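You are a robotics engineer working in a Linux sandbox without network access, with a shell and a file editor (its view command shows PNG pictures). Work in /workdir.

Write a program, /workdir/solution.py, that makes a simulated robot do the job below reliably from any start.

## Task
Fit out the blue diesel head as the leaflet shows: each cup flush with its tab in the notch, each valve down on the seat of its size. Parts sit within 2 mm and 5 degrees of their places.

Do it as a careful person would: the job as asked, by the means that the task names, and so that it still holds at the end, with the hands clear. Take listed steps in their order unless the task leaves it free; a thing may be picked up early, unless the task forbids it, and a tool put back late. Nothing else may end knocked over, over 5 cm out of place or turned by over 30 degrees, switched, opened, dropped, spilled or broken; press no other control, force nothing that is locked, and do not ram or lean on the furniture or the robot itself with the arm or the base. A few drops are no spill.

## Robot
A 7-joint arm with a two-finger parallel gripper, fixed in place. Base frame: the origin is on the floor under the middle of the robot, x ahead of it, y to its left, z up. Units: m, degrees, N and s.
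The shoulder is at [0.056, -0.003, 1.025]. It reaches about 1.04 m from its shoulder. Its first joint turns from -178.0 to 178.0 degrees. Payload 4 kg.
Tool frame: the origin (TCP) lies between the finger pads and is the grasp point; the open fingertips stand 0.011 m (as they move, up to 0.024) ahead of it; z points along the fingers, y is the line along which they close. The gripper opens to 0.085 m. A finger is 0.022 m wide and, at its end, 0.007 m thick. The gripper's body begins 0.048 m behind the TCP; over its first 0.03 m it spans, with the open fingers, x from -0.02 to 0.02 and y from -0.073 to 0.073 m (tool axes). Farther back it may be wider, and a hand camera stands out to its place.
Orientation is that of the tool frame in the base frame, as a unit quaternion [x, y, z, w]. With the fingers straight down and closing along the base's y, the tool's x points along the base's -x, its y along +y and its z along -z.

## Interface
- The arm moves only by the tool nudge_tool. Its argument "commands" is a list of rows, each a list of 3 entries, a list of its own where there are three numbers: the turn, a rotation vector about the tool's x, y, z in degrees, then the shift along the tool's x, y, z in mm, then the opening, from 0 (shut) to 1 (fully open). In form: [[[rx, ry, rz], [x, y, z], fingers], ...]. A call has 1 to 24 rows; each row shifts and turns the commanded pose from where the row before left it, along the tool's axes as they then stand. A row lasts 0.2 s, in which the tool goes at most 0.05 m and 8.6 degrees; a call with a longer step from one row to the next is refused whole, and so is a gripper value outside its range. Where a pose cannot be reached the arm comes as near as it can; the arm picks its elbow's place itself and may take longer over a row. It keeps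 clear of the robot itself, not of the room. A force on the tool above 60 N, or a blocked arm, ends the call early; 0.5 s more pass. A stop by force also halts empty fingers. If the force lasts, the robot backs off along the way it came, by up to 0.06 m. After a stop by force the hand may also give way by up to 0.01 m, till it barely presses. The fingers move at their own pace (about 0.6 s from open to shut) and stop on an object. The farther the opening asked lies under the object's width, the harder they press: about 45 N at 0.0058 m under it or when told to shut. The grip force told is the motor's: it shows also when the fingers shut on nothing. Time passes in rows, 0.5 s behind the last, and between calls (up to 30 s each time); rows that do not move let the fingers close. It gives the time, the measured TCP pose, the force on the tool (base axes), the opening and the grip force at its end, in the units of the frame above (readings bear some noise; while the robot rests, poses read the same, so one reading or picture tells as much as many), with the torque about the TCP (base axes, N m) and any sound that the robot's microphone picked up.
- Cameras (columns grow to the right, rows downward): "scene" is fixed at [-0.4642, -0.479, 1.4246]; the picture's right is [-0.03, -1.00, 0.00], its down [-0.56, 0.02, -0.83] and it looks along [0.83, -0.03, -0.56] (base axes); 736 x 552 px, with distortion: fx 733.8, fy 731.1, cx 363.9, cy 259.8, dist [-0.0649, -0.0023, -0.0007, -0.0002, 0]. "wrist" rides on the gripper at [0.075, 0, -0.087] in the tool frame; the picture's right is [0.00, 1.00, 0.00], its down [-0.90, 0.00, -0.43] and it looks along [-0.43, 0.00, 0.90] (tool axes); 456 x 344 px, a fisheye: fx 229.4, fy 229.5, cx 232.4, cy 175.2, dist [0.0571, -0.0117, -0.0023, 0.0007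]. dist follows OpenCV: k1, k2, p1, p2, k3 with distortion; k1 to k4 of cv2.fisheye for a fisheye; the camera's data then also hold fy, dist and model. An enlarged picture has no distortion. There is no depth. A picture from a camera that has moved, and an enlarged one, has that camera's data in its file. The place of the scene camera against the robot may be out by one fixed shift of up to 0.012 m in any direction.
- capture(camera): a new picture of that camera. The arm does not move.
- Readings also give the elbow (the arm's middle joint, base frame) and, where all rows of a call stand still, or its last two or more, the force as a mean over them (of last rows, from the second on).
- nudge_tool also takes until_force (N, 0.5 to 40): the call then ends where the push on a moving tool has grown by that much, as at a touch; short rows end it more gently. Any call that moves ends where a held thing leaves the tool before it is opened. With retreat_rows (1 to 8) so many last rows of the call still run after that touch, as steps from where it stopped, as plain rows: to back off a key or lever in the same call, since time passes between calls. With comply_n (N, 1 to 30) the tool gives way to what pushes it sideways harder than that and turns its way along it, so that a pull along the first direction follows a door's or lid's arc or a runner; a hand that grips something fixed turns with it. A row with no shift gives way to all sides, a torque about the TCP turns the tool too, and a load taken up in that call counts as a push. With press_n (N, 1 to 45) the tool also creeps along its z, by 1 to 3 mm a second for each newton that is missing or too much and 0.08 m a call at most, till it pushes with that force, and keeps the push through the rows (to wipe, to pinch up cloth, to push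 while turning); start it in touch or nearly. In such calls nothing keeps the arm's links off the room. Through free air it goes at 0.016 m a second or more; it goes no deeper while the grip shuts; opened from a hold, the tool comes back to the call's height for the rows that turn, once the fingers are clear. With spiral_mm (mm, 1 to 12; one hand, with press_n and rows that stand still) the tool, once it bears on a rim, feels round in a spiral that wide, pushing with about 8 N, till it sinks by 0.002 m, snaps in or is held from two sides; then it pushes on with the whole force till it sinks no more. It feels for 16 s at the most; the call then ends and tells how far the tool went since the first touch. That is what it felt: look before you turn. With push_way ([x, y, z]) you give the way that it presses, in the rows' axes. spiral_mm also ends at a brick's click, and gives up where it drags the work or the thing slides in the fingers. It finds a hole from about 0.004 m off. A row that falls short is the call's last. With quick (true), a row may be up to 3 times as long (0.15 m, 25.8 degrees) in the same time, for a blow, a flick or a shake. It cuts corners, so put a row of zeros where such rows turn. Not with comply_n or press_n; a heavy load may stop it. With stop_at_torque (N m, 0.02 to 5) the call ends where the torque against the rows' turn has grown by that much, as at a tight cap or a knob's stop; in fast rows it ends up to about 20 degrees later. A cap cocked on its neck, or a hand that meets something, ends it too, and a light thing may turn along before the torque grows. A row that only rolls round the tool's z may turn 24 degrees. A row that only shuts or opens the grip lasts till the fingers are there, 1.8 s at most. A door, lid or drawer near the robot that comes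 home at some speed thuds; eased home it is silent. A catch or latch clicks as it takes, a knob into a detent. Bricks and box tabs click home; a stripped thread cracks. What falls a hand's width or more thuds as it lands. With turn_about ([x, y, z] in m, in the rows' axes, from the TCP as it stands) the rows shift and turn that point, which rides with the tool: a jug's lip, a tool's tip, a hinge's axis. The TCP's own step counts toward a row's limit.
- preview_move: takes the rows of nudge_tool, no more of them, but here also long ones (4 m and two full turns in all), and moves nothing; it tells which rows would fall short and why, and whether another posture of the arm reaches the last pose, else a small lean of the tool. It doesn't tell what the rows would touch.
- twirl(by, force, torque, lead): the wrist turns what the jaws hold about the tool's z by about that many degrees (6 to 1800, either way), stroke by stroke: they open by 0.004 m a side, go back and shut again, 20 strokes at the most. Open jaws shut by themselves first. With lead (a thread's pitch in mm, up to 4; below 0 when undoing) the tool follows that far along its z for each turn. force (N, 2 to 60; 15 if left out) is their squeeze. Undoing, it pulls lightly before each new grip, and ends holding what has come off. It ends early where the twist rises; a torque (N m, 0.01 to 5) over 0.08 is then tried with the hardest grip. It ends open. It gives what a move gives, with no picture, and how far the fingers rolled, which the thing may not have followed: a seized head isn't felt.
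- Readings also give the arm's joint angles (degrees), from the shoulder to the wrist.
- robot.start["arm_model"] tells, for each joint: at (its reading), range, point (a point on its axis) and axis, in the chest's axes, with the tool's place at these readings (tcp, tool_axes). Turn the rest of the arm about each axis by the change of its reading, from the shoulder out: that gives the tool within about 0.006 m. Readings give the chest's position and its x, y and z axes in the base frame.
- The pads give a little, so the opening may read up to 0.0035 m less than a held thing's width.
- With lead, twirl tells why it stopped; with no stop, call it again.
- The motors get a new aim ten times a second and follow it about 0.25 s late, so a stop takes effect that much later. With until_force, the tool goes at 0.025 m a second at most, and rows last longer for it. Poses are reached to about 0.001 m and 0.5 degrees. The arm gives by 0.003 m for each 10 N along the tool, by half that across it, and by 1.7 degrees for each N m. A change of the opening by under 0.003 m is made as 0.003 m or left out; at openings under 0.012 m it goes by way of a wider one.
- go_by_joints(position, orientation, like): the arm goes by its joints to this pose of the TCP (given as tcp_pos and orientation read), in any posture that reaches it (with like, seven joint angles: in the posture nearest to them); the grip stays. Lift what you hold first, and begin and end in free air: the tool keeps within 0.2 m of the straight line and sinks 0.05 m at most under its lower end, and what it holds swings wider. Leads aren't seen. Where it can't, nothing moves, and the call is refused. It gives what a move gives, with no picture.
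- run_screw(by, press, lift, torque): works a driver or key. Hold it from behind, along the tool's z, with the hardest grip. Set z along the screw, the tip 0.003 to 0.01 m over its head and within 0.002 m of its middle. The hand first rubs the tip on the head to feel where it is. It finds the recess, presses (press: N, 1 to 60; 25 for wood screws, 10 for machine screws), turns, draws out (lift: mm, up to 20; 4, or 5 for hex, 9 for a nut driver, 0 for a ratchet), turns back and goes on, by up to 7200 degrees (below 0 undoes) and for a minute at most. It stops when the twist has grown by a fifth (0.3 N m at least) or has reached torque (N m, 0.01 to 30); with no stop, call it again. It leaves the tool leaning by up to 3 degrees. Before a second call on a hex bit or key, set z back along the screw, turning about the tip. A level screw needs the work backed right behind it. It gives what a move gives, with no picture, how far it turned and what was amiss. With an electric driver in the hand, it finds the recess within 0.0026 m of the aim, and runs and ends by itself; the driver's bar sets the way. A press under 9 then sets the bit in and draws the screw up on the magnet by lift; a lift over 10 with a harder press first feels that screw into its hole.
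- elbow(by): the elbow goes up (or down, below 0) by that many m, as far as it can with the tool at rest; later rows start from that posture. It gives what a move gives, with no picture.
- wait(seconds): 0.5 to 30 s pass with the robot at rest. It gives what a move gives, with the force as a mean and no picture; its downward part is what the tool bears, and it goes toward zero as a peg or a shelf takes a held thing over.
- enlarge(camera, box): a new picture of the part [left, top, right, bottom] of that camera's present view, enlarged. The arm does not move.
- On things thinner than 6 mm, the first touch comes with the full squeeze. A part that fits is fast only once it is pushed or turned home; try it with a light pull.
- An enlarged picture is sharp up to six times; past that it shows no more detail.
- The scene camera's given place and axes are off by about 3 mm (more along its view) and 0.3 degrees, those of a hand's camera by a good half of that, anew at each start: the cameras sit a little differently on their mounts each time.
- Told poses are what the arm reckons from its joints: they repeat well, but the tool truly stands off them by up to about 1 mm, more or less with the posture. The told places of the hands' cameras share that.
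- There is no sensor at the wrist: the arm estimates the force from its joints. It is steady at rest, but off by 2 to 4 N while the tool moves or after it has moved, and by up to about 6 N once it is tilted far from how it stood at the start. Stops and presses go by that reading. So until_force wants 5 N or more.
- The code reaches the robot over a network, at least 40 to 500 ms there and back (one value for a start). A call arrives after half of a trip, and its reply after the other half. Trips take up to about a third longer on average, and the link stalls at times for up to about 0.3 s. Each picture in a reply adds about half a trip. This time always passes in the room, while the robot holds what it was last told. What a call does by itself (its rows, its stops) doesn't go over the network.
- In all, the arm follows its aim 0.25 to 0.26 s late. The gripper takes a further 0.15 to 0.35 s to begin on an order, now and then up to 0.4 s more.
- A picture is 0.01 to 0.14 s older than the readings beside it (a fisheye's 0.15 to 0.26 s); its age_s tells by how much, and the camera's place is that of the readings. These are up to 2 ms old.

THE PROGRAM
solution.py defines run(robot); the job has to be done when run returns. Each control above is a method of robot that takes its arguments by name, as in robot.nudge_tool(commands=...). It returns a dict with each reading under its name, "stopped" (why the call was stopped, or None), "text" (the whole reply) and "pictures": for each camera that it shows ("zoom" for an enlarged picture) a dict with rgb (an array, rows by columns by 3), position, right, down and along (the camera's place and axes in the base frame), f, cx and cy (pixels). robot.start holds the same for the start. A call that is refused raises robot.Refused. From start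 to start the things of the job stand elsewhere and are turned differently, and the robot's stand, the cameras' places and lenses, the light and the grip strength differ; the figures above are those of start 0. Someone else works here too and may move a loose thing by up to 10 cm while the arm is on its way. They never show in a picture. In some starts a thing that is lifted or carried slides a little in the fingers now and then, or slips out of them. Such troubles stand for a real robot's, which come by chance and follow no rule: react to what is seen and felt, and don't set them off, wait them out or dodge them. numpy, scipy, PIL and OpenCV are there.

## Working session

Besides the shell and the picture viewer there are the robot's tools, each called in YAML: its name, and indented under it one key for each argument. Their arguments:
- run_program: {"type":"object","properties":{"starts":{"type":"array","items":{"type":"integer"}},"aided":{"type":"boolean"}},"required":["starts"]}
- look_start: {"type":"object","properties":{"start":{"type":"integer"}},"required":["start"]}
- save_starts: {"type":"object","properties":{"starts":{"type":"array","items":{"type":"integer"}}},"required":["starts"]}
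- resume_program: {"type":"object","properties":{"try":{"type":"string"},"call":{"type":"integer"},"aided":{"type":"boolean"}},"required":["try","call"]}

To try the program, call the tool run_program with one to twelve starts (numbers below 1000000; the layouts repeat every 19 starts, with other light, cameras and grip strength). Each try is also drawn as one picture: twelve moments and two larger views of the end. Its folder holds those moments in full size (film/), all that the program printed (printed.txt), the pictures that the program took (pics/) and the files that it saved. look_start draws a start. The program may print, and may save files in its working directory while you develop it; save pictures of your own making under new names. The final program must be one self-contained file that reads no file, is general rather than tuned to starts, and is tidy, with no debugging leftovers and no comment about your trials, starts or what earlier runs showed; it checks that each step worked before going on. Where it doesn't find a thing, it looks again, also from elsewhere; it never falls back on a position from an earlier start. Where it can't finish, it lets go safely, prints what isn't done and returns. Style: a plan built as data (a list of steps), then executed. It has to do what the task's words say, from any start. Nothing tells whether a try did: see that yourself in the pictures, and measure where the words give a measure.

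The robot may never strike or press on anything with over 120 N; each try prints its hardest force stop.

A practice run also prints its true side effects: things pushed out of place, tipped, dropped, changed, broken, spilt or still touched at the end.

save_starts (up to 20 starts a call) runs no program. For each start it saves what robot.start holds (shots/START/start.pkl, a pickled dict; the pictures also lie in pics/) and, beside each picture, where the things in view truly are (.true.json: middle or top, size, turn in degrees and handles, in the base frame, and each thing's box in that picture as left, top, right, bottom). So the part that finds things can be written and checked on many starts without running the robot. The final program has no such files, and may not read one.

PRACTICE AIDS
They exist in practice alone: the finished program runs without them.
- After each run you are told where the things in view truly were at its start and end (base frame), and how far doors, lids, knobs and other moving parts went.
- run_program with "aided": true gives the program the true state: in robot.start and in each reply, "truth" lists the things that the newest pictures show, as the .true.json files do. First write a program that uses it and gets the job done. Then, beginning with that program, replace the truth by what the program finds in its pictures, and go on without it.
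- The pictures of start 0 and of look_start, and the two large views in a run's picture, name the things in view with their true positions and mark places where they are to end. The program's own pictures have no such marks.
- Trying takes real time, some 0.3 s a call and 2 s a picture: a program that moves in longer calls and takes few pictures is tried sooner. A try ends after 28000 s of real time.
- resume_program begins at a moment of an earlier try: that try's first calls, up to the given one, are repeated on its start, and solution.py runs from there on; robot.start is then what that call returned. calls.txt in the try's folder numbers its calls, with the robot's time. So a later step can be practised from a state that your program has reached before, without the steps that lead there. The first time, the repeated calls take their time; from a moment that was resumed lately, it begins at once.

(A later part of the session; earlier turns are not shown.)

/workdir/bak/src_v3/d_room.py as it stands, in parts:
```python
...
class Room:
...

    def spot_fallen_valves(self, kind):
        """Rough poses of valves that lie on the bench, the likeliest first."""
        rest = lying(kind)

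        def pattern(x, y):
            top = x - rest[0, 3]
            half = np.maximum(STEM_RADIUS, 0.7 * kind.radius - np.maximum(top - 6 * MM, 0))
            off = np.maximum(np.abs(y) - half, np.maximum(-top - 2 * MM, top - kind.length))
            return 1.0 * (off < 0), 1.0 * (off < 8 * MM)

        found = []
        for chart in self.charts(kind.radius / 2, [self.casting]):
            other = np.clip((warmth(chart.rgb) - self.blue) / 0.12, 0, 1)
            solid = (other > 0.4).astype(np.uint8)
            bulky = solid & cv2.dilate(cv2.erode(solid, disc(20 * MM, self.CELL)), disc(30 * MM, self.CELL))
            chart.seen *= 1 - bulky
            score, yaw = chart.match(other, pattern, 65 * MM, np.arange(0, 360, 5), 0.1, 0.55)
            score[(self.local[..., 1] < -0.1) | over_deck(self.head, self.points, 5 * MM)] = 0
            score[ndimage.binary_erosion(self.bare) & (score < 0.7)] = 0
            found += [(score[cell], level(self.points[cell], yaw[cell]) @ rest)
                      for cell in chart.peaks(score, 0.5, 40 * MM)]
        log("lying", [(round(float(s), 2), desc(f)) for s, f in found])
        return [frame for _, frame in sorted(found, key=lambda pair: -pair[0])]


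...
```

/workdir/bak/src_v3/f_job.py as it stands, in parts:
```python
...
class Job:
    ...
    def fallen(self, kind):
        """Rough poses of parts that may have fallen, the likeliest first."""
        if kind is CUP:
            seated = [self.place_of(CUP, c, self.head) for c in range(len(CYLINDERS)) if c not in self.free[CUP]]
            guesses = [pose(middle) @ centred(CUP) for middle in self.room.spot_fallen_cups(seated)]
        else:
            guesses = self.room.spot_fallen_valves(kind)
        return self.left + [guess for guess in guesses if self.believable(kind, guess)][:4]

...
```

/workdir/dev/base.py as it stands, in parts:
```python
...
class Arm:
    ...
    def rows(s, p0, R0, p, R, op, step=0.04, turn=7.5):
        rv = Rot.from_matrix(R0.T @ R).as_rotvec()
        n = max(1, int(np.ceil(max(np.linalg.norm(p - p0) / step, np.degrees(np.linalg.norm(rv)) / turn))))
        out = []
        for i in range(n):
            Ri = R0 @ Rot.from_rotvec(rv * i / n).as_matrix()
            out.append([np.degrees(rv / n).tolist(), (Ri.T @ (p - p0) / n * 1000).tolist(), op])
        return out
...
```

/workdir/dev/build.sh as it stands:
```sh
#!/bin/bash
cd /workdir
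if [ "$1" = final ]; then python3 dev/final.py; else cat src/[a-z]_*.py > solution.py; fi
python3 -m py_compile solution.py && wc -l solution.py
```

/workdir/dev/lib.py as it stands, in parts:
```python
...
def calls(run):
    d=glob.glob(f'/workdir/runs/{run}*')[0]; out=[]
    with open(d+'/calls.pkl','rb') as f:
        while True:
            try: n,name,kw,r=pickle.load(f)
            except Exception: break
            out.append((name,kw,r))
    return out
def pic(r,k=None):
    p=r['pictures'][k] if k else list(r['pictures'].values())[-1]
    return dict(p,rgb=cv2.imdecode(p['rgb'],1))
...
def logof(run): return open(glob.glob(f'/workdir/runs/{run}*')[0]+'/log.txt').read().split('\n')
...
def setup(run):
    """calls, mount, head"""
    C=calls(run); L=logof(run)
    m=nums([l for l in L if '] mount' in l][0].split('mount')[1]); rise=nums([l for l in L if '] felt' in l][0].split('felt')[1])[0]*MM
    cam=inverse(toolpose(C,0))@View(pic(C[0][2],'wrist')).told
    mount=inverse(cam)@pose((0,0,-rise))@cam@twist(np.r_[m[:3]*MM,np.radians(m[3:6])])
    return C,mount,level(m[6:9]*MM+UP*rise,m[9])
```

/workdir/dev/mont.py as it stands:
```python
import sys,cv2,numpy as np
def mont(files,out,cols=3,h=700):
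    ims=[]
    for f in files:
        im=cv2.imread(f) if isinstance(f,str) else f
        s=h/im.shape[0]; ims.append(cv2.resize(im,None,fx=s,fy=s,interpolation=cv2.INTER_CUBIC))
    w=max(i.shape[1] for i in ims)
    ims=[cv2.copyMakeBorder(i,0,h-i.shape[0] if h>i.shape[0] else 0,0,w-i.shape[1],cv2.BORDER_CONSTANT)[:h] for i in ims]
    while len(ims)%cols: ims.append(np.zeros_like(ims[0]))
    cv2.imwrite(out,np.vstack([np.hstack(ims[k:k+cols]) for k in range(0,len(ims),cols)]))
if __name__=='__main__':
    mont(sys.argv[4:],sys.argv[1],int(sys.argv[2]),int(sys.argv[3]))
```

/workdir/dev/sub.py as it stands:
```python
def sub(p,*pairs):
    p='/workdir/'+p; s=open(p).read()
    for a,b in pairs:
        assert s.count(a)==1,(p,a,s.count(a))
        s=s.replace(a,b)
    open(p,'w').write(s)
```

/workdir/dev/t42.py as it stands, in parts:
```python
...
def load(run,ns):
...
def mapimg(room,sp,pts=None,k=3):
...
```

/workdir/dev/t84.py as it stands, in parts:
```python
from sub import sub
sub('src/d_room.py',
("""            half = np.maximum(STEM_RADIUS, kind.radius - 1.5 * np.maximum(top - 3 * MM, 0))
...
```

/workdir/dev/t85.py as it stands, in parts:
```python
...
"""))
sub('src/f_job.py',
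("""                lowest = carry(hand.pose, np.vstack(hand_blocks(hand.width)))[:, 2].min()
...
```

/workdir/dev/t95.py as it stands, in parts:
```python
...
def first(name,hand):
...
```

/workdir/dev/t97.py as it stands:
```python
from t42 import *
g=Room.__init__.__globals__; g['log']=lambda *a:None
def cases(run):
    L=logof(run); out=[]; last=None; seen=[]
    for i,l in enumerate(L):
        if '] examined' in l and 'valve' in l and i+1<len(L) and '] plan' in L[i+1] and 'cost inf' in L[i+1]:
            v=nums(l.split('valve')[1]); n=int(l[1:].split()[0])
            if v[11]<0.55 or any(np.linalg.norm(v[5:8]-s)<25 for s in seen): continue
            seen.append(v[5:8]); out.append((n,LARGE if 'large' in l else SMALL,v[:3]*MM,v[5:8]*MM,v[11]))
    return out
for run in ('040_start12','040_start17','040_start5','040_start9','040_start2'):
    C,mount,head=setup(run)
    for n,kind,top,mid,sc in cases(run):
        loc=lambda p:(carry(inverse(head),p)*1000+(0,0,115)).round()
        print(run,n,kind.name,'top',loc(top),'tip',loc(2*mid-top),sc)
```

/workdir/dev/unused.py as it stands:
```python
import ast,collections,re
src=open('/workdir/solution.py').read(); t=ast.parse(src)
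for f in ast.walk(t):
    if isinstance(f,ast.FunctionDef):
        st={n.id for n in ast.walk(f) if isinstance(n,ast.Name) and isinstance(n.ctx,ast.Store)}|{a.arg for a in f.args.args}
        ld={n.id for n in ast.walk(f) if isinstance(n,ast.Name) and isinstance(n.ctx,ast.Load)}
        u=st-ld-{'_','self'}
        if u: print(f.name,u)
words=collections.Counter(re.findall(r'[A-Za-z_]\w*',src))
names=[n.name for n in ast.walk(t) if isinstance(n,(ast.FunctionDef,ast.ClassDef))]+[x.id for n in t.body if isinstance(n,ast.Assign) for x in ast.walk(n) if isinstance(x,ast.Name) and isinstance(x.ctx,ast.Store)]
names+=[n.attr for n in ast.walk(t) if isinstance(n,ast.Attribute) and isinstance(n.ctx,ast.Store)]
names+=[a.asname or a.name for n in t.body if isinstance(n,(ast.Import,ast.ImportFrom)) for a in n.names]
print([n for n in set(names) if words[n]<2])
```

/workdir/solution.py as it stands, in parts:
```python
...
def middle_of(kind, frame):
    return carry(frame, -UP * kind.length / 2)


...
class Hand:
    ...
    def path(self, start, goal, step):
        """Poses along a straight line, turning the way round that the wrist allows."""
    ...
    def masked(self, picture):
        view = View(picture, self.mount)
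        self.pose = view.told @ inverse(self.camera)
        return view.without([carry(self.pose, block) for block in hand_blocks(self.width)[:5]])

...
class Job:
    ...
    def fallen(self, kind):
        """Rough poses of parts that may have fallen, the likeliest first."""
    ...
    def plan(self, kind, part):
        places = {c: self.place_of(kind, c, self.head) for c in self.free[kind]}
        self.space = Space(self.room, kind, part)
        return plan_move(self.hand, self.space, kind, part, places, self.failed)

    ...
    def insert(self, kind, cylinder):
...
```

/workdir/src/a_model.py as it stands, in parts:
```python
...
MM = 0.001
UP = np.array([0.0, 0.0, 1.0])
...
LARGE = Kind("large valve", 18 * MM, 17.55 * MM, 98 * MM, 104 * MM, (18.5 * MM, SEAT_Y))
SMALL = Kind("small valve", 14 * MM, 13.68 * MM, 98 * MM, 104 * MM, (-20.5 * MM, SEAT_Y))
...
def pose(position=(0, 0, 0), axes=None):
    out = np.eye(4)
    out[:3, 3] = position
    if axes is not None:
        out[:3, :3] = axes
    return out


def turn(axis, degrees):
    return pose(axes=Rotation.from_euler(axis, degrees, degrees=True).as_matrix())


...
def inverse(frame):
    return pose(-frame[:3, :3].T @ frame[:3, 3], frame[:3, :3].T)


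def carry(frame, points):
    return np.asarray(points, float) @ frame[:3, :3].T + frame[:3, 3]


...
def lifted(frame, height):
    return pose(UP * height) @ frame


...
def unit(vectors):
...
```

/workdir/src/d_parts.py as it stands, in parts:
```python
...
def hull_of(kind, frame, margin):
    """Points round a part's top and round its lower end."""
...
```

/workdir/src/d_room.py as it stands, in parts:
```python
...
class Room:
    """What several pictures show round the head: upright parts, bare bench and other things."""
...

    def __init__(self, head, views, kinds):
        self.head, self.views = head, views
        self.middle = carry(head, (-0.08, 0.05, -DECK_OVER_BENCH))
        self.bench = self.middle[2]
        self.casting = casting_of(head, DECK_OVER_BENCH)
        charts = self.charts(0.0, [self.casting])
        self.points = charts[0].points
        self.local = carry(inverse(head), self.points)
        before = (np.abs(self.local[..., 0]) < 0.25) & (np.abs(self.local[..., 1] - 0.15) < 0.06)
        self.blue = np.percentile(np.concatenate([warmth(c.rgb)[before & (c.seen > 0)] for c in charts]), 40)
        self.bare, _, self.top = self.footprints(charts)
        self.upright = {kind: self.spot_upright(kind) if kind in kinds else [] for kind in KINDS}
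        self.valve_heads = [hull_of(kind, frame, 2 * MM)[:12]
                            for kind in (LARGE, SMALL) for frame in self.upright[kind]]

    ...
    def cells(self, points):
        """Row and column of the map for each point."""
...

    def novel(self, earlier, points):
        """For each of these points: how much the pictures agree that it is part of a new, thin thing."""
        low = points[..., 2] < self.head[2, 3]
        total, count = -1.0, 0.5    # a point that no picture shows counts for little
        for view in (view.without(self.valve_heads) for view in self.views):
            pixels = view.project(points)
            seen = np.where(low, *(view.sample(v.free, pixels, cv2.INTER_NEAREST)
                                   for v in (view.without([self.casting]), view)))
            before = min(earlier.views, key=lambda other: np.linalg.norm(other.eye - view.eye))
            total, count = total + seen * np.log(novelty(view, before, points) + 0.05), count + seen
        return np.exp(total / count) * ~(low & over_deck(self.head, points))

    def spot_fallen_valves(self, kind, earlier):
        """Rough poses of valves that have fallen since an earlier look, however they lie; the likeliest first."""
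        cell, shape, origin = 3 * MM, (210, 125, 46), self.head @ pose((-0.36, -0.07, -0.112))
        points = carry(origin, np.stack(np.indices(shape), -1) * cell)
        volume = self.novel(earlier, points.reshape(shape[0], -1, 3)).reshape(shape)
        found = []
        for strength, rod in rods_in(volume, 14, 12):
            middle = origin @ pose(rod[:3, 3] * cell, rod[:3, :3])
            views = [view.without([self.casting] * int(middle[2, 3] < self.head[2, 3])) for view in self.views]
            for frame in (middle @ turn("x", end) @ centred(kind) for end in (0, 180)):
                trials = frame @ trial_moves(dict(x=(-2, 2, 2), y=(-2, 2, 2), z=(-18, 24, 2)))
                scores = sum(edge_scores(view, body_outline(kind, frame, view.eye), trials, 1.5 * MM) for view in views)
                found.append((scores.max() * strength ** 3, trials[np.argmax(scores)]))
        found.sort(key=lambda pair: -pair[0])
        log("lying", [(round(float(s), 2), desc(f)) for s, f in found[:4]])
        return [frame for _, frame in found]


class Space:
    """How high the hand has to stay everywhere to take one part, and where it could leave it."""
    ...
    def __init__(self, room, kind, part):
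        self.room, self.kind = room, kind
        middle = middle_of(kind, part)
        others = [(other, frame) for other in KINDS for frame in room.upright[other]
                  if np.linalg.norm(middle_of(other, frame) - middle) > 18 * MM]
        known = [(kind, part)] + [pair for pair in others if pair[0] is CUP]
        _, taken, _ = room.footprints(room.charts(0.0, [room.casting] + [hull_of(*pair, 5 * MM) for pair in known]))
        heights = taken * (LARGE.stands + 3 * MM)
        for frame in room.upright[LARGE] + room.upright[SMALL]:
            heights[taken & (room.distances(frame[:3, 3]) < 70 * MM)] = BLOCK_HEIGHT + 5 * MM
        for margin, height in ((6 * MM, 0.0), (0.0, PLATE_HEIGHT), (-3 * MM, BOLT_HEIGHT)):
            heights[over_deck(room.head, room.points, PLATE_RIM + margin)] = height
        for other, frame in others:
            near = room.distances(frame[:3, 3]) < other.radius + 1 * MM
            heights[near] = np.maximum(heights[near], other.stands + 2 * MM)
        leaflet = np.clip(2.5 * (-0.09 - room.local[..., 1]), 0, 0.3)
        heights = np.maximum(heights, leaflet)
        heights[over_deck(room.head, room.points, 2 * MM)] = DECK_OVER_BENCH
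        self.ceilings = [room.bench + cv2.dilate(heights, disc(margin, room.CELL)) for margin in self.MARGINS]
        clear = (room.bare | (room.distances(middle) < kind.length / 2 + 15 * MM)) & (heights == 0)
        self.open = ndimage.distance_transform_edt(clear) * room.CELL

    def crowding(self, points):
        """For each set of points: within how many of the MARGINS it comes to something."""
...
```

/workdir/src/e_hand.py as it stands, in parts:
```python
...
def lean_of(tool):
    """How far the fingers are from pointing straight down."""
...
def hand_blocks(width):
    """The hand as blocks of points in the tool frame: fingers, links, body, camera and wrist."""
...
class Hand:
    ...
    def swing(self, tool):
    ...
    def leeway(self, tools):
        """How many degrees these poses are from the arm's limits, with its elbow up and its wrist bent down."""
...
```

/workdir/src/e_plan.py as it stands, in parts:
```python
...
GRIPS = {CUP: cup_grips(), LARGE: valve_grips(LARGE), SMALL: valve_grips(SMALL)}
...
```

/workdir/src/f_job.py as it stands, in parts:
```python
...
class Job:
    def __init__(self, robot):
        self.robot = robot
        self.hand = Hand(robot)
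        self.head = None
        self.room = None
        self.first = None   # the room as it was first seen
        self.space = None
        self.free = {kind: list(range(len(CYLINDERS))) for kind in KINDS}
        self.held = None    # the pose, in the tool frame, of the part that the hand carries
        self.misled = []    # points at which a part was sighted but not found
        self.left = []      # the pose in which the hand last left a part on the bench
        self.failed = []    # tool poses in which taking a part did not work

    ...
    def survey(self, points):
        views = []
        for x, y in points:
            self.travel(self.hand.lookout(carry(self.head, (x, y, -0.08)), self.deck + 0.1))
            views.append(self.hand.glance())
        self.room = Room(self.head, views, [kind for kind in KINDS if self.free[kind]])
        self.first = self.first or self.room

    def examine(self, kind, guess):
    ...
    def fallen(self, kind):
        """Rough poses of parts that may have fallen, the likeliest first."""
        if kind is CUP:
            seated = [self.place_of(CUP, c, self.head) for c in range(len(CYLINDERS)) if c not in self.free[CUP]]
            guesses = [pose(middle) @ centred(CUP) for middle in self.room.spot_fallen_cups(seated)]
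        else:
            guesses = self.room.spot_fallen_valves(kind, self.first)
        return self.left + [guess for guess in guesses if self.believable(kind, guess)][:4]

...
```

```bash
cd /workdir/dev && cat >> t97.py <<'E'
def survey_before(run,n):
    C=calls(run); L=logof(run)
    m=max(int(l[1:].split()[0]) for l in L if '] lying' in l and int(l[1:].split()[0])<n)
    caps=[i for i in range(m+1) if C[i][0]=='capture'][-4:]
    return caps
def study(run,n,kind,top,mid,show=8):
    C,hand,head,views=load(run,survey_before(run,n))
    room=Room(head,views,[LARGE,SMALL])
    z=unit(top-mid); x=unit(UP-z*z[2]); part=pose(top,np.c_[x,np.cross(z,x),z])
    sp=Space(room,kind,part); rows=[]
    for a in range(0,360,15):
        for k,x in enumerate(GRIPS[kind]):
            t=part@turn('z',a)@x.tool
            if lean_of(t)>=63 or abs(t[2,1])>=0.35: continue
            l=min(hand.leeway(t[None])[0],hand.leeway(lifted(t[None],45*MM))[0])
            B=hand_blocks(x.opening); hit=[int(sp.crowding(carry(t,b)[None])[0]==4) for b in B]
            P=carry(t,np.vstack(B)); bad=P[:,2]<sp.ceilings[0][room.cells(P)]+1*MM
            loc=carry(inverse(head),P[bad])*1000+(0,0,115)
            rows.append((int(bad.sum()),k,round(l),round(hand.swing(t)),round(lean_of(t)),''.join(map(str,hit)),loc.mean(0).round() if bad.any() else '',(sp.ceilings[0][room.cells(P[bad])].max()-room.bench).round(3) if bad.any() else ''))
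    rows.sort(key=lambda r:r[0])
    print(run,n)
    for r in rows[:show]: print('  ',*r)
    return mapimg(room,sp,hull_of(kind,part,0),2)
ims=[]
for run,ns in (('040_start12',[253]),('040_start17',[385]),('040_start5',[183,707])):
    for c in cases(run):
        if c[0] in ns: ims.append(study(run,*c[:4])[150:570,130:590])
cv2.imwrite('/workdir/pics/a.jpg',np.vstack([np.hstack(ims[:2]),np.hstack(ims[2:])]))
E
python3 t97.py | tail -36
```

```text
040_start12 253
   7 56 -4 -131 31 0001100000 [ 61. 130.  69.] 0.106
   7 57 -4 49 31 0010100000 [ 61. 130.  69.] 0.106
   8 56 17 -138 17 0001100000 [ 18. 102.  80.] 0.115
   8 57 17 42 17 0010100000 [ 18. 102.  80.] 0.115
   9 56 -20 -123 46 0001100000 [ 52. 139.  55.] 0.106
   9 57 -20 57 46 0010100000 [ 52. 139.  55.] 0.106
   10 57 -29 65 60 0010100000 [ 48. 150.  41.] 0.106
   17 56 -29 -115 60 0001100100 [ 11. 180.  21.] 0.106
040_start17 385
   13 56 -3 -158 17 0101100000 [ 75. 106.  67.] 0.106
   13 57 15 22 17 1010100000 [ 75. 106.  67.] 0.106
   21 56 -13 -154 31 0101100000 [ 75. 108.  58.] 0.106
   21 57 -13 26 31 1010100000 [ 75. 108.  58.] 0.106
   25 56 -40 -148 46 0101100000 [ 72. 113.  42.] 0.106
   25 57 -40 32 46 1010100000 [ 72. 113.  42.] 0.106
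   36 56 -9 -162 9 0011100000 [46. 60. 80.] 0.115
   36 57 41 18 9 0011100000 [46. 60. 80.] 0.115
040_start5 183
   5 56 8 -152 16 0000100000 [ -2. 101.  84.] 0.106
   5 57 24 28 16 0000100000 [ -2. 101.  84.] 0.106
   6 56 -2 -147 30 0000100000 [ -1. 109.  86.] 0.106
   6 57 -2 33 30 0000100000 [ -1. 109.  86.] 0.106
   8 56 -26 -141 45 0000100000 [ -2. 129.  67.] 0.106
   8 57 -26 39 45 0000100000 [ -2. 129.  67.] 0.106
   11 57 -43 45 60 0000100000 [ -6. 144.  50.] 0.106
   18 56 -43 -135 60 0000100100 [-32. 175.  27.] 0.106
040_start5 707
   2 56 12 144 15 0000100000 [-40.  70.  87.] 0.115
   2 57 33 -36 15 0000100000 [-40.  70.  87.] 0.115
   6 56 8 148 30 0000100000 [-76.  59.  87.] 0.115
   6 57 8 -32 30 0000100000 [-76.  59.  87.] 0.115
   9 56 -24 151 45 0000100000 [-87.  55.  77.] 0.115
   9 57 -24 -29 45 0000100000 [-87.  55.  77.] 0.115
   12 56 -60 153 60 0000100000 [-98.  53.  57.] 0.115
   14 56 21 139 0 0001100000 [-16. 115.  72.] 0.107
```

View /workdir/pics/a.jpg

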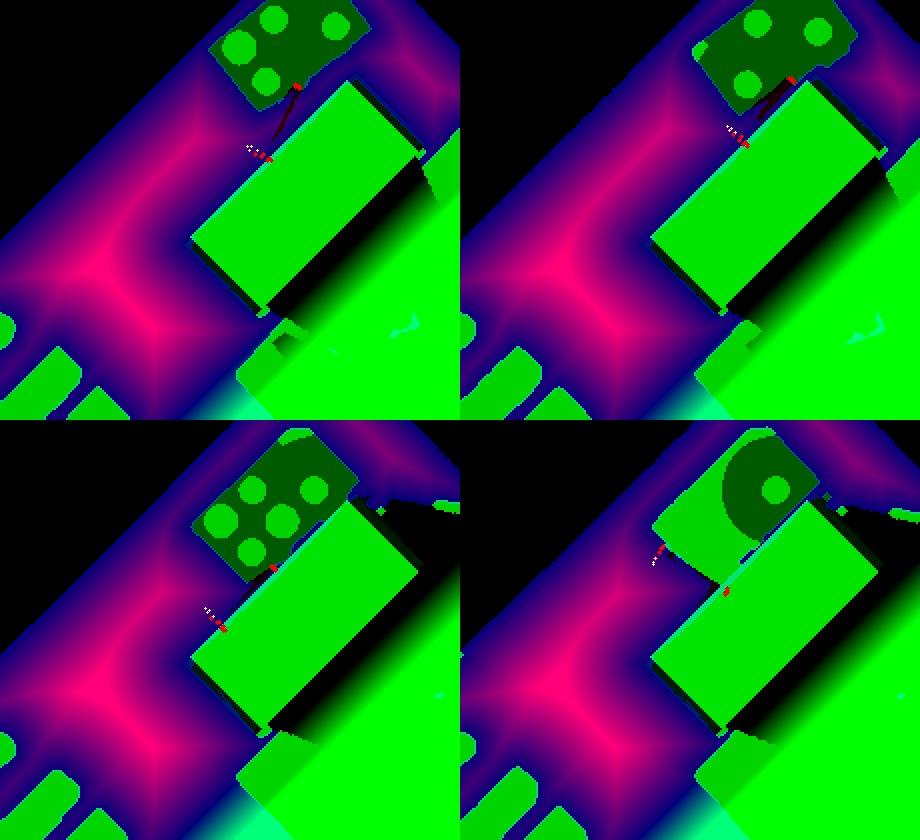

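```bash
cd /workdir/dev && python3 - <<'E'
from sub import sub
sub('src/d_room.py',
("""    def __init__(self, head, views, kinds):
        self.head, self.views = head, views
""","""    def __init__(self, head, views, kinds, earlier=None):
        self.head, self.views = head, views
        self.first = earlier.first if earlier else self    # the room as it was first seen
"""),
("    def novel(self, earlier, points):","    def novel(self, points):"),
("before = min(earlier.views,","before = min(self.first.views,"),
("""    def spot_fallen_valves(self, kind, earlier):
        \"\"\"Rough poses of valves that have fallen since an earlier look,""","""    def spot_fallen_valves(self, kind):
        \"\"\"Rough poses of valves that have fallen since the first look,"""),
("self.novel(earlier, points.reshape","self.novel(points.reshape"),
("""        for frame in room.upright[LARGE] + room.upright[SMALL]:
""","""        for frame in (frame for seen in (room, room.first) for frame in seen.upright[LARGE] + seen.upright[SMALL]):
"""))
sub('src/f_job.py',
("        self.first = None   # the room as it was first seen\n",""),
("""if self.free[kind]])
        self.first = self.first or self.room
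""","""if self.free[kind]], self.room)
"""),
("spot_fallen_valves(kind, self.first)","spot_fallen_valves(kind)"))
E
cd /workdir && dev/build.sh final && awk 'length>120' solution.py; python3 dev/unused.py; diff bak/final_v4.py solution.py; grep -n "first\b" src/*.py | grep -v log | cut -c1-150
```

```text
1734 solution.py
['run']
676c676
<     def __init__(self, head, views, kinds):
---
>     def __init__(self, head, views, kinds, earlier=None):
677a678
>         self.first = earlier.first if earlier else self    # the room as it was first seen
753c754
<     def novel(self, earlier, points):
---
>     def novel(self, points):
761c762
<             before = min(earlier.views, key=lambda other: np.linalg.norm(other.eye - view.eye))
---
>             before = min(self.first.views, key=lambda other: np.linalg.norm(other.eye - view.eye))
765,766c766,767
<     def spot_fallen_valves(self, kind, earlier):
<         """Rough poses of valves that have fallen since an earlier look, however they lie; the likeliest first."""
---
>     def spot_fallen_valves(self, kind):
>         """Rough poses of valves that have fallen since the first look, however they lie; the likeliest first."""
769c770
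<         volume = self.novel(earlier, points.reshape(shape[0], -1, 3)).reshape(shape)
---
>         volume = self.novel(points.reshape(shape[0], -1, 3)).reshape(shape)
795c796
<         for frame in room.upright[LARGE] + room.upright[SMALL]:
---
>         for frame in (frame for seen in (room, room.first) for frame in seen.upright[LARGE] + seen.upright[SMALL]):
1247d1247
<         self.first = None   # the room as it was first seen
1353,1354c1353
<         self.room = Room(self.head, views, [kind for kind in KINDS if self.free[kind]])
<         self.first = self.first or self.room
---
>         self.room = Room(self.head, views, [kind for kind in KINDS if self.free[kind]], self.room)
1382c1381
<             guesses = self.room.spot_fallen_valves(kind, self.first)
---
>             guesses = self.room.spot_fallen_valves(kind)
1527c1526
<         self.left = [rest]
---
>         self.left, self.misled = [rest], []
src/b_view.py:117:        """Cells where the score peaks, the best first."""
src/d_parts.py:72:    """Likely upright parts with their tops at the height of `middle`, the likeliest first."""
src/d_room.py:54:        self.first = earlier.first if earlier else self    # the room as it was first seen
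src/d_room.py:91:        """The parts of a kind that stand on the bench or in their block, the surest first.
src/d_room.py:113:        """The middles of things of a cup's size that are not known cups, the likeliest first."""
src/d_room.py:140:            before = min(self.first.views, key=lambda other: np.linalg.norm(other.eye - view.eye))
src/d_room.py:145:        """Rough poses of valves that have fallen since the first look, however they lie; the likeliest first."""
src/d_room.py:175:        for frame in (frame for seen in (room, room.first) for frame in seen.upright[LARGE] + seen.upright[SMALL]):
src/e_hand.py:122:        for first in range(0, len(rows), 24):
src/e_hand.py:123:            if self.note(self.robot.nudge_tool(commands=rows[first:first + 24], **options))["stopped"]:
src/e_plan.py:130:    """The first move of the easiest way to one of these places, regripping on the bench if need be.
src/f_job.py:4:# Points of the head's frame to look down on: first the usual ones, then others.
src/f_job.py:151:        """Rough poses of parts that may have fallen, the likeliest first."""
src/f_job.py:165:        """Moves for the parts in view: first for one that lies on the deck, last for others that have fallen."""
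```

```bash
cd /workdir && cp solution.py bak/final_v5.py && rm -rf bak/src_v5 && cp -r src bak/src_v5 && md5sum solution.py
```

```text
450ef2372bcd82776c5d72c7a1f131c0  solution.py
```

run_program:
  starts: [160,161,162,163,164,165,166,167,168,169]

```text
start 160: the program ran to its end; ended at 600 s after 330 calls; force stops 0; side effects: none; picture: runs/042_start160/film.png
truly, at the start (base frame, m): large intake valve middle [0.345, -0.441, 0.795], turned -128.0 degrees; small exhaust valve middle [0.379, -0.398, 0.795], turned -128.0 degrees; precombustion cup middle [0.236, -0.555, 0.749], turned -111.0 degrees; large intake valve middle [0.337, -0.364, 0.795], turned -128.0 degrees; small exhaust valve middle [0.311, -0.484, 0.795], turned -128.0 degrees; precombustion cup middle [0.15, -0.613, 0.749], turned -170.0 degrees; large intake valve middle [0.268, -0.451, 0.795], turned -128.0 degrees; small exhaust valve middle [0.303, -0.407, 0.795], turned -128.0 degrees; precombustion cup middle [0.068, -0.705, 0.749], turned -96.0 degrees; valve block middle [0.324, -0.424, 0.76], turned -128.0 degrees
truly, at the end (base frame, m): large intake valve middle [0.403, -0.561, 0.806], turned -165.0 degrees; small exhaust valve middle [0.376, -0.589, 0.806], turned -177.0 degrees; precombustion cup middle [0.248, -0.658, 0.846], turned -134.0 degrees; large intake valve middle [0.29, -0.674, 0.806], turned -179.0 degrees; small exhaust valve middle [0.319, -0.645, 0.806], turned -147.0 degrees; precombustion cup middle [0.361, -0.545, 0.846], turned -136.0 degrees; large intake valve middle [0.347, -0.617, 0.806], turned -144.0 degrees; small exhaust valve middle [0.263, -0.702, 0.806], turned -149.0 degrees; precombustion cup middle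 [0.305, -0.602, 0.846], turned -132.0 degrees; leaflet middle [0.447, -0.763, 0.873], turned -136.0 degrees; valve block middle [0.324, -0.424, 0.76], turned -128.0 degrees
All cups and valves are fitted.

start 161: the program ran to its end; ended at 507 s after 359 calls; force stops 0; side effects: none; picture: runs/042_start161/film.png
truly, at the start (base frame, m): large intake valve middle [0.318, -0.448, 0.795], turned -134.0 degrees; small exhaust valve middle [0.356, -0.409, 0.795], turned -134.0 degrees; precombustion cup middle [0.184, -0.517, 0.749], turned -77.0 degrees; large intake valve middle [0.318, -0.371, 0.795], turned -134.0 degrees; small exhaust valve middle [0.28, -0.488, 0.795], turned -134.0 degrees; precombustion cup middle [0.224, -0.557, 0.749], turned -136.0 degrees; large intake valve middle [0.241, -0.45, 0.795], turned -134.0 degrees; small exhaust valve middle [0.279, -0.411, 0.795], turned -134.0 degrees; precombustion cup middle [0.106, -0.696, 0.749], turned -93.0 degrees; valve block middle [0.299, -0.429, 0.76], turned -134.0 degrees
truly, at the end (base frame, m): large intake valve middle [0.404, -0.561, 0.806], turned -156.0 degrees; small exhaust valve middle [0.376, -0.588, 0.806], turned -149.0 degrees; precombustion cup middle [0.305, -0.602, 0.846], turned -136.0 degrees; large intake valve middle [0.347, -0.618, 0.806], turned -171.0 degrees; small exhaust valve middle [0.32, -0.645, 0.806], turned -150.0 degrees; precombustion cup middle [0.362, -0.545, 0.846], turned -136.0 degrees; large intake valve middle [0.29, -0.674, 0.806], turned -150.0 degrees; small exhaust valve middle [0.263, -0.702, 0.806], turned -158.0 degrees; precombustion cup middle [0.249, -0.658, 0.846], turned -135.0 degrees; leaflet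 middle [0.477, -0.73, 0.873], turned -138.0 degrees; valve block middle [0.299, -0.429, 0.76], turned -134.0 degrees
cup: it is not where it was seen; trying again
All cups and valves are fitted.

start 162: the program ran to its end; ended at 549 s after 331 calls; force stops 0; side effects: none; picture: runs/042_start162/film.png
truly, at the start (base frame, m): large intake valve middle [0.303, -0.478, 0.795], turned -144.0 degrees; small exhaust valve middle [0.347, -0.445, 0.795], turned -144.0 degrees; precombustion cup middle [0.161, -0.555, 0.749], turned -105.0 degrees; large intake valve middle [0.315, -0.402, 0.795], turned -144.0 degrees; small exhaust valve middle [0.259, -0.511, 0.795], turned -144.0 degrees; precombustion cup middle [0.122, -0.593, 0.749], turned -152.0 degrees; large intake valve middle [0.227, -0.467, 0.795], turned -144.0 degrees; small exhaust valve middle [0.271, -0.435, 0.795], turned -144.0 degrees; precombustion cup middle [0.073, -0.638, 0.749], turned -44.0 degrees; valve block middle [0.287, -0.456, 0.76], turned -144.0 degrees
truly, at the end (base frame, m): large intake valve middle [0.403, -0.561, 0.806], turned -165.0 degrees; small exhaust valve middle [0.263, -0.702, 0.806], turned -178.0 degrees; precombustion cup middle [0.362, -0.545, 0.846], turned -137.0 degrees; large intake valve middle [0.29, -0.674, 0.806], turned -177.0 degrees; small exhaust valve middle [0.376, -0.589, 0.806], turned -136.0 degrees; precombustion cup middle [0.305, -0.602, 0.846], turned -135.0 degrees; large intake valve middle [0.347, -0.618, 0.806], turned -140.0 degrees; small exhaust valve middle [0.319, -0.645, 0.806], turned -180.0 degrees; precombustion cup middle [0.248, -0.659, 0.846], turned -132.0 degrees; leaflet middle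 [0.448, -0.752, 0.873], turned -133.0 degrees; valve block middle [0.287, -0.456, 0.76], turned -144.0 degrees
All cups and valves are fitted.

start 163: the program ran to its end; ended at 539 s after 355 calls; force stops 0; side effects: none; picture: runs/042_start163/film.png
truly, at the start (base frame, m): large intake valve middle [0.324, -0.453, 0.795], turned -144.0 degrees; small exhaust valve middle [0.368, -0.421, 0.795], turned -144.0 degrees; precombustion cup middle [0.218, -0.576, 0.749], turned -99.0 degrees; large intake valve middle [0.336, -0.377, 0.795], turned -144.0 degrees; small exhaust valve middle [0.28, -0.486, 0.795], turned -144.0 degrees; precombustion cup middle [0.143, -0.56, 0.749], turned -134.0 degrees; large intake valve middle [0.248, -0.442, 0.795], turned -144.0 degrees; small exhaust valve middle [0.292, -0.41, 0.795], turned -144.0 degrees; precombustion cup middle [0.109, -0.692, 0.749], turned -98.0 degrees; valve block middle [0.308, -0.432, 0.76], turned -144.0 degrees
truly, at the end (base frame, m): large intake valve middle [0.347, -0.618, 0.806], turned 180.0 degrees; small exhaust valve middle [0.376, -0.589, 0.806], turned -175.0 degrees; precombustion cup middle [0.248, -0.658, 0.846], turned -135.0 degrees; large intake valve middle [0.29, -0.674, 0.806], turned -178.0 degrees; small exhaust valve middle [0.319, -0.645, 0.806], turned -179.0 degrees; precombustion cup middle [0.305, -0.601, 0.846], turned -135.0 degrees; large intake valve middle [0.404, -0.561, 0.806], turned 162.0 degrees; small exhaust valve middle [0.263, -0.702, 0.806], turned 178.0 degrees; precombustion cup middle [0.361, -0.545, 0.846], turned -136.0 degrees; leaflet middle [0.467, -0.743, 0.873], turned -135.0 degrees; valve block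 middle [0.308, -0.432, 0.76], turned -144.0 degrees
All cups and valves are fitted.

start 164: the program ran to its end; ended at 583 s after 345 calls; force stops 0; side effects: none; picture: runs/042_start164/film.png
truly, at the start (base frame, m): large intake valve middle [0.32, -0.445, 0.795], turned -141.0 degrees; small exhaust valve middle [0.363, -0.41, 0.795], turned -141.0 degrees; precombustion cup middle [0.148, -0.719, 0.749], turned -120.0 degrees; large intake valve middle [0.329, -0.368, 0.795], turned -141.0 degrees; small exhaust valve middle [0.277, -0.479, 0.795], turned -141.0 degrees; precombustion cup middle [0.247, -0.551, 0.749], turned -166.0 degrees; large intake valve middle [0.243, -0.437, 0.795], turned -141.0 degrees; small exhaust valve middle [0.286, -0.403, 0.795], turned -141.0 degrees; precombustion cup middle [0.151, -0.605, 0.749], turned -107.0 degrees
truly, at the end (base frame, m): large intake valve middle [0.347, -0.618, 0.806], turned -169.0 degrees; small exhaust valve middle [0.376, -0.589, 0.806], turned -163.0 degrees; precombustion cup middle [0.248, -0.658, 0.846], turned -132.0 degrees; large intake valve middle [0.29, -0.674, 0.806], turned -167.0 degrees; small exhaust valve middle [0.319, -0.645, 0.806], turned -171.0 degrees; precombustion cup middle [0.362, -0.545, 0.846], turned -136.0 degrees; large intake valve middle [0.404, -0.561, 0.806], turned 114.0 degrees; small exhaust valve middle [0.263, -0.702, 0.806], turned -177.0 degrees; precombustion cup middle [0.305, -0.602, 0.846], turned -134.0 degrees; leaflet middle [0.449, -0.754, 0.873], turned -133.0 degrees; valve block middle [0.303, -0.424, 0.76], turned -141.0 degrees
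All cups and valves are fitted.

start 165: the program ran to its end; ended at 591 s after 347 calls; force stops 0; side effects: none; picture: runs/042_start165/film.png
truly, at the start (base frame, m): large intake valve middle [0.331, -0.463, 0.795], turned -153.0 degrees; small exhaust valve middle [0.38, -0.438, 0.795], turned -153.0 degrees; precombustion cup middle [0.198, -0.569, 0.749], turned -88.0 degrees; large intake valve middle [0.355, -0.39, 0.795], turned -153.0 degrees; small exhaust valve middle [0.283, -0.488, 0.795], turned -153.0 degrees; precombustion cup middle [0.149, -0.629, 0.749], turned -175.0 degrees; large intake valve middle [0.258, -0.44, 0.795], turned -153.0 degrees; small exhaust valve middle [0.307, -0.415, 0.795], turned -153.0 degrees; precombustion cup middle [0.116, -0.768, 0.749], turned -43.0 degrees
truly, at the end (base frame, m): large intake valve middle [0.29, -0.674, 0.806], turned -171.0 degrees; small exhaust valve middle [0.376, -0.589, 0.806], turned -148.0 degrees; precombustion cup middle [0.248, -0.658, 0.846], turned -134.0 degrees; large intake valve middle [0.347, -0.618, 0.806], turned 150.0 degrees; small exhaust valve middle [0.319, -0.645, 0.806], turned -164.0 degrees; precombustion cup middle [0.362, -0.545, 0.846], turned -137.0 degrees; large intake valve middle [0.403, -0.561, 0.806], turned 149.0 degrees; small exhaust valve middle [0.263, -0.702, 0.806], turned 168.0 degrees; precombustion cup middle [0.305, -0.602, 0.846], turned -134.0 degrees; leaflet middle [0.458, -0.744, 0.873], turned -135.0 degrees; valve block middle [0.319, -0.439, 0.76], turned -153.0 degrees
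All cups and valves are fitted.

start 166: the program ran to its end; ended at 908 s after 529 calls; force stops 0; side effects: none; picture: runs/042_start166/film.png
truly, at the start (base frame, m): large intake valve middle [0.36, -0.432, 0.795], turned -134.0 degrees; small exhaust valve middle [0.398, -0.393, 0.795], turned -134.0 degrees; precombustion cup middle [0.229, -0.549, 0.749], turned -112.0 degrees; large intake valve middle [0.36, -0.355, 0.795], turned -134.0 degrees; small exhaust valve middle [0.321, -0.472, 0.795], turned -134.0 degrees; precombustion cup middle [0.127, -0.715, 0.749], turned 179.0 degrees; large intake valve middle [0.283, -0.434, 0.795], turned -134.0 degrees; small exhaust valve middle [0.321, -0.395, 0.795], turned -134.0 degrees; precombustion cup middle [0.133, -0.581, 0.749], turned -95.0 degrees
truly, at the end (base frame, m): large intake valve middle [0.403, -0.561, 0.806], turned -158.0 degrees; small exhaust valve middle [0.376, -0.589, 0.806], turned -164.0 degrees; precombustion cup middle [0.248, -0.659, 0.846], turned -136.0 degrees; large intake valve middle [0.29, -0.674, 0.806], turned -176.0 degrees; small exhaust valve middle [0.263, -0.702, 0.806], turned -150.0 degrees; precombustion cup middle [0.361, -0.545, 0.846], turned -138.0 degrees; large intake valve middle [0.347, -0.617, 0.806], turned 12.0 degrees; small exhaust valve middle [0.319, -0.645, 0.806], turned -144.0 degrees; precombustion cup middle [0.305, -0.602, 0.846], turned -133.0 degrees; leaflet middle [0.476, -0.725, 0.873], turned -137.0 degrees; valve block middle [0.34, -0.413, 0.76], turned -134.0 degrees
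cup: it did not come up with the fingers; trying again
cup: it is not where it was seen; trying again
cup: the arm was stopped on its way: stopped in row 8: the held thing left the tool; the commanded pose is now the measured one; trying again
All cups and valves are fitted.

start 167: the program ran to its end; ended at 536 s after 334 calls; force stops 0; side effects: none; picture: runs/042_start167/film.png
truly, at the start (base frame, m): large intake valve middle [0.355, -0.451, 0.795], turned -136.0 degrees; small exhaust valve middle [0.395, -0.413, 0.795], turned -136.0 degrees; precombustion cup middle [0.253, -0.516, 0.749], turned -124.0 degrees; large intake valve middle [0.357, -0.374, 0.795], turned -136.0 degrees; small exhaust valve middle [0.315, -0.489, 0.795], turned -136.0 degrees; precombustion cup middle [0.152, -0.631, 0.749], turned -126.0 degrees; large intake valve middle [0.278, -0.45, 0.795], turned -136.0 degrees; small exhaust valve middle [0.318, -0.412, 0.795], turned -136.0 degrees; precombustion cup middle [0.177, -0.562, 0.749], turned -87.0 degrees
truly, at the end (base frame, m): large intake valve middle [0.403, -0.561, 0.806], turned 118.0 degrees; small exhaust valve middle [0.319, -0.645, 0.806], turned -169.0 degrees; precombustion cup middle [0.248, -0.658, 0.846], turned -135.0 degrees; large intake valve middle [0.291, -0.674, 0.806], turned -154.0 degrees; small exhaust valve middle [0.376, -0.588, 0.806], turned -123.0 degrees; precombustion cup middle [0.361, -0.545, 0.846], turned -136.0 degrees; large intake valve middle [0.347, -0.618, 0.806], turned -165.0 degrees; small exhaust valve middle [0.263, -0.702, 0.806], turned -150.0 degrees; precombustion cup middle [0.305, -0.602, 0.846], turned -134.0 degrees;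 leaflet middle [0.464, -0.736, 0.873], turned -135.0 degrees; valve block middle [0.336, -0.431, 0.76], turned -136.0 degrees
All cups and valves are fitted.

start 168: the program ran to its end; ended at 645 s after 363 calls; force stops 0; side effects: none; picture: runs/042_start168/film.png
truly, at the start (base frame, m): large intake valve middle [0.357, -0.444, 0.795], turned -134.0 degrees; small exhaust valve middle [0.395, -0.404, 0.795], turned -134.0 degrees; precombustion cup middle [0.205, -0.534, 0.749], turned -114.0 degrees; large intake valve middle [0.356, -0.367, 0.795], turned -134.0 degrees; small exhaust valve middle [0.319, -0.484, 0.795], turned -134.0 degrees; precombustion cup middle [0.118, -0.609, 0.749], turned -130.0 degrees; large intake valve middle [0.28, -0.447, 0.795], turned -134.0 degrees; small exhaust valve middle [0.318, -0.407, 0.795], turned -134.0 degrees; precombustion cup middle [0.121, -0.788, 0.749], turned -65.0 degrees; valve block middle [0.337, -0.425, 0.76], turned -134.0 degrees
truly, at the end (base frame, m): large intake valve middle [0.404, -0.561, 0.806], turned -166.0 degrees; small exhaust valve middle [0.32, -0.645, 0.806], turned -176.0 degrees; precombustion cup middle [0.361, -0.545, 0.846], turned -133.0 degrees; large intake valve middle [0.29, -0.674, 0.806], turned -178.0 degrees; small exhaust valve middle [0.376, -0.589, 0.806], turned -142.0 degrees; precombustion cup middle [0.305, -0.602, 0.846], turned -135.0 degrees; large intake valve middle [0.347, -0.618, 0.806], turned -146.0 degrees; small exhaust valve middle [0.263, -0.702, 0.806], turned -150.0 degrees; precombustion cup middle [0.248, -0.658, 0.846], turned -134.0 degrees; leaflet middle [0.483, -0.724, 0.873], turned -137.0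 degrees; valve block middle [0.337, -0.425, 0.76], turned -134.0 degrees
All cups and valves are fitted.

start 169: the program ran to its end; ended at 838 s after 448 calls; force stops 0; side effects: none; picture: runs/042_start169/film.png
truly, at the start (base frame, m): large intake valve middle [0.347, -0.45, 0.795], turned -144.0 degrees; small exhaust valve middle [0.391, -0.418, 0.795], turned -144.0 degrees; precombustion cup middle [0.199, -0.564, 0.749], turned -100.0 degrees; large intake valve middle [0.359, -0.374, 0.795], turned -144.0 degrees; small exhaust valve middle [0.303, -0.483, 0.795], turned -144.0 degrees; precombustion cup middle [0.189, -0.762, 0.749], turned -136.0 degrees; large intake valve middle [0.271, -0.44, 0.795], turned -144.0 degrees; small exhaust valve middle [0.315, -0.407, 0.795], turned -144.0 degrees; precombustion cup middle [0.077, -0.717, 0.749], turned -107.0 degrees; valve block middle [0.331, -0.429, 0.76], turned -144.0 degrees
truly, at the end (base frame, m): large intake valve middle [0.404, -0.561, 0.806], turned 89.0 degrees; small exhaust valve middle [0.376, -0.589, 0.806], turned -176.0 degrees; precombustion cup middle [0.248, -0.658, 0.846], turned -135.0 degrees; large intake valve middle [0.29, -0.674, 0.806], turned 180.0 degrees; small exhaust valve middle [0.319, -0.645, 0.806], turned -178.0 degrees; precombustion cup middle [0.361, -0.545, 0.846], turned -133.0 degrees; large intake valve middle [0.347, -0.618, 0.806], turned 154.0 degrees; small exhaust valve middle [0.263, -0.702, 0.806], turned 172.0 degrees; precombustion cup middle [0.305, -0.602, 0.846], turned -135.0 degrees; leaflet middle [0.452, -0.758, 0.873], turned -134.0 degrees; valve block middle [0.331, -0.429, 0.76], turned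 -144.0 degrees
cup: the arm was stopped on its way: stopped in row 10: the held thing left the tool; the commanded pose is now the measured one; trying again
All cups and valves are fitted.
```

```bash
cd /workdir/dev && cat > t98.py <<'E'
import lib, sys
sys.path.insert(0,'/workdir')
import solution as S, numpy as np, time
for run,n,kind,true in (('040_start17',131,S.LARGE,(-7,98,16)),('040_start2',387,S.SMALL,(-87,3,124)),('040_start9',233,S.LARGE,(8,161,29))):
    C,mount,head=lib.setup(run); L=lib.logof(run)
    class R: start=dict(C[0][2],pictures={k:lib.pic(C[0][2],k) for k in ('scene','wrist')})
    job=S.Job(R); job.hand.mount=mount; job.head=head
    def views(upto):
        out=[]
        for i in [i for i in range(upto+1) if C[i][0]=='capture'][-4:]:
            job.hand.width=[c[2]['width'] for c in C[:i] if 'width' in c[2]][-1]
            out.append(job.hand.masked(lib.pic(C[i][2])))
        return out
    at=lambda key:[int(l[1:].split()[0]) for l in L if key in l]
    first=S.Room(head,views(at('] upright')[0]),S.KINDS)
    job.room=S.Room(head,views(min(m for m in at('] lying') if m>n)),[S.LARGE,S.SMALL],first)
    guess=job.fallen(kind)[0]
    print(run,'true',true,'found',(S.carry(S.inverse(head),S.middle_of(kind,guess))*1000+(0,0,115)).round(),'plan cost',round(job.plan(kind,guess).cost))
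E
python3 t98.py; cd /workdir; md5sum solution.py; grep -nE "open\(|pickle|truth|log\(|start [0-9]|TODO|debug" solution.py; python3 -m pyflakes solution.py 2>&1 | head
```

```text
040_start17 true (-7, 98, 16) found [-9. 99. 16.] plan cost 123
040_start2 true (-87, 3, 124) found [-102.   18.  123.] plan cost 143
040_start9 true (8, 161, 29) found [  8. 163.  31.] plan cost 136
450ef2372bcd82776c5d72c7a1f131c0  solution.py
262:    return np.log(rgb.mean(axis=-1) + 12)
763:            total, count = total + seen * np.log(novelty(view, before, points) + 0.05), count + seen
python3.13: No module named pyflakes
```

View /workdir/runs/042_start166/film.png

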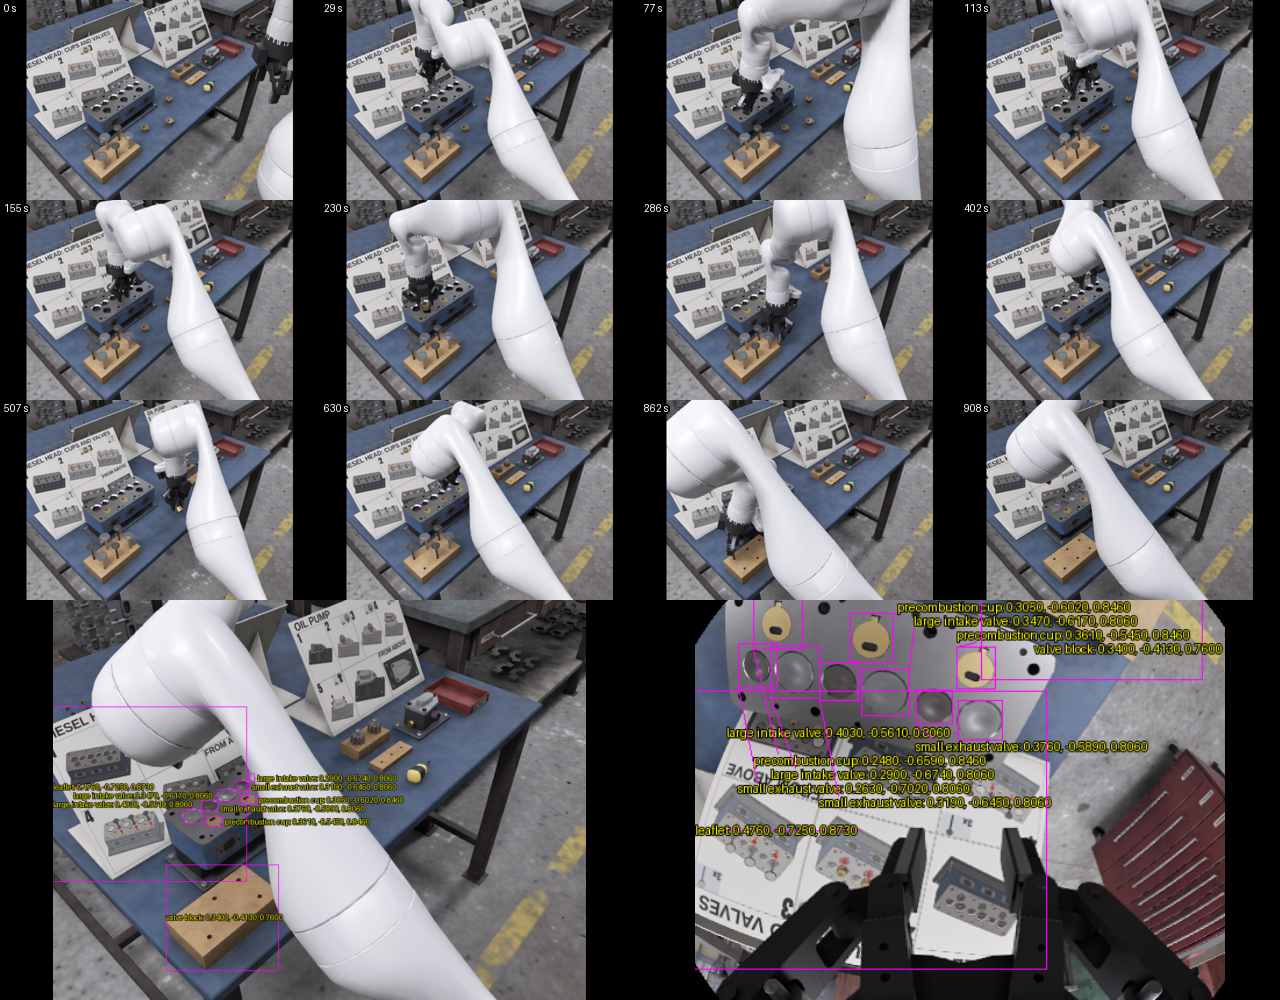

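```bash
cd /workdir; for d in runs/042_*; do echo "$(basename $d): $(grep -c 'trying again' $d/printed.txt) retries; left-tool notes: $(grep -ci 'left the tool' $d/calls.txt)"; done; grep -i -m3 "stop" runs/042_start166/calls.txt | cut -c1-200; grep -i "left the" runs/042_start166/calls.txt | cut -c1-200; cmp solution.py bak/final_v5.py && echo final-in-place
```

```text
042_start160: 0 retries; left-tool notes: 0
042_start161: 1 retries; left-tool notes: 0
042_start162: 0 retries; left-tool notes: 0
042_start163: 0 retries; left-tool notes: 0
042_start164: 0 retries; left-tool notes: 0
042_start165: 0 retries; left-tool notes: 0
042_start166: 3 retries; left-tool notes: 0
042_start167: 0 retries; left-tool notes: 0
042_start168: 0 retries; left-tool notes: 0
042_start169: 1 retries; left-tool notes: 0
final-in-place
```

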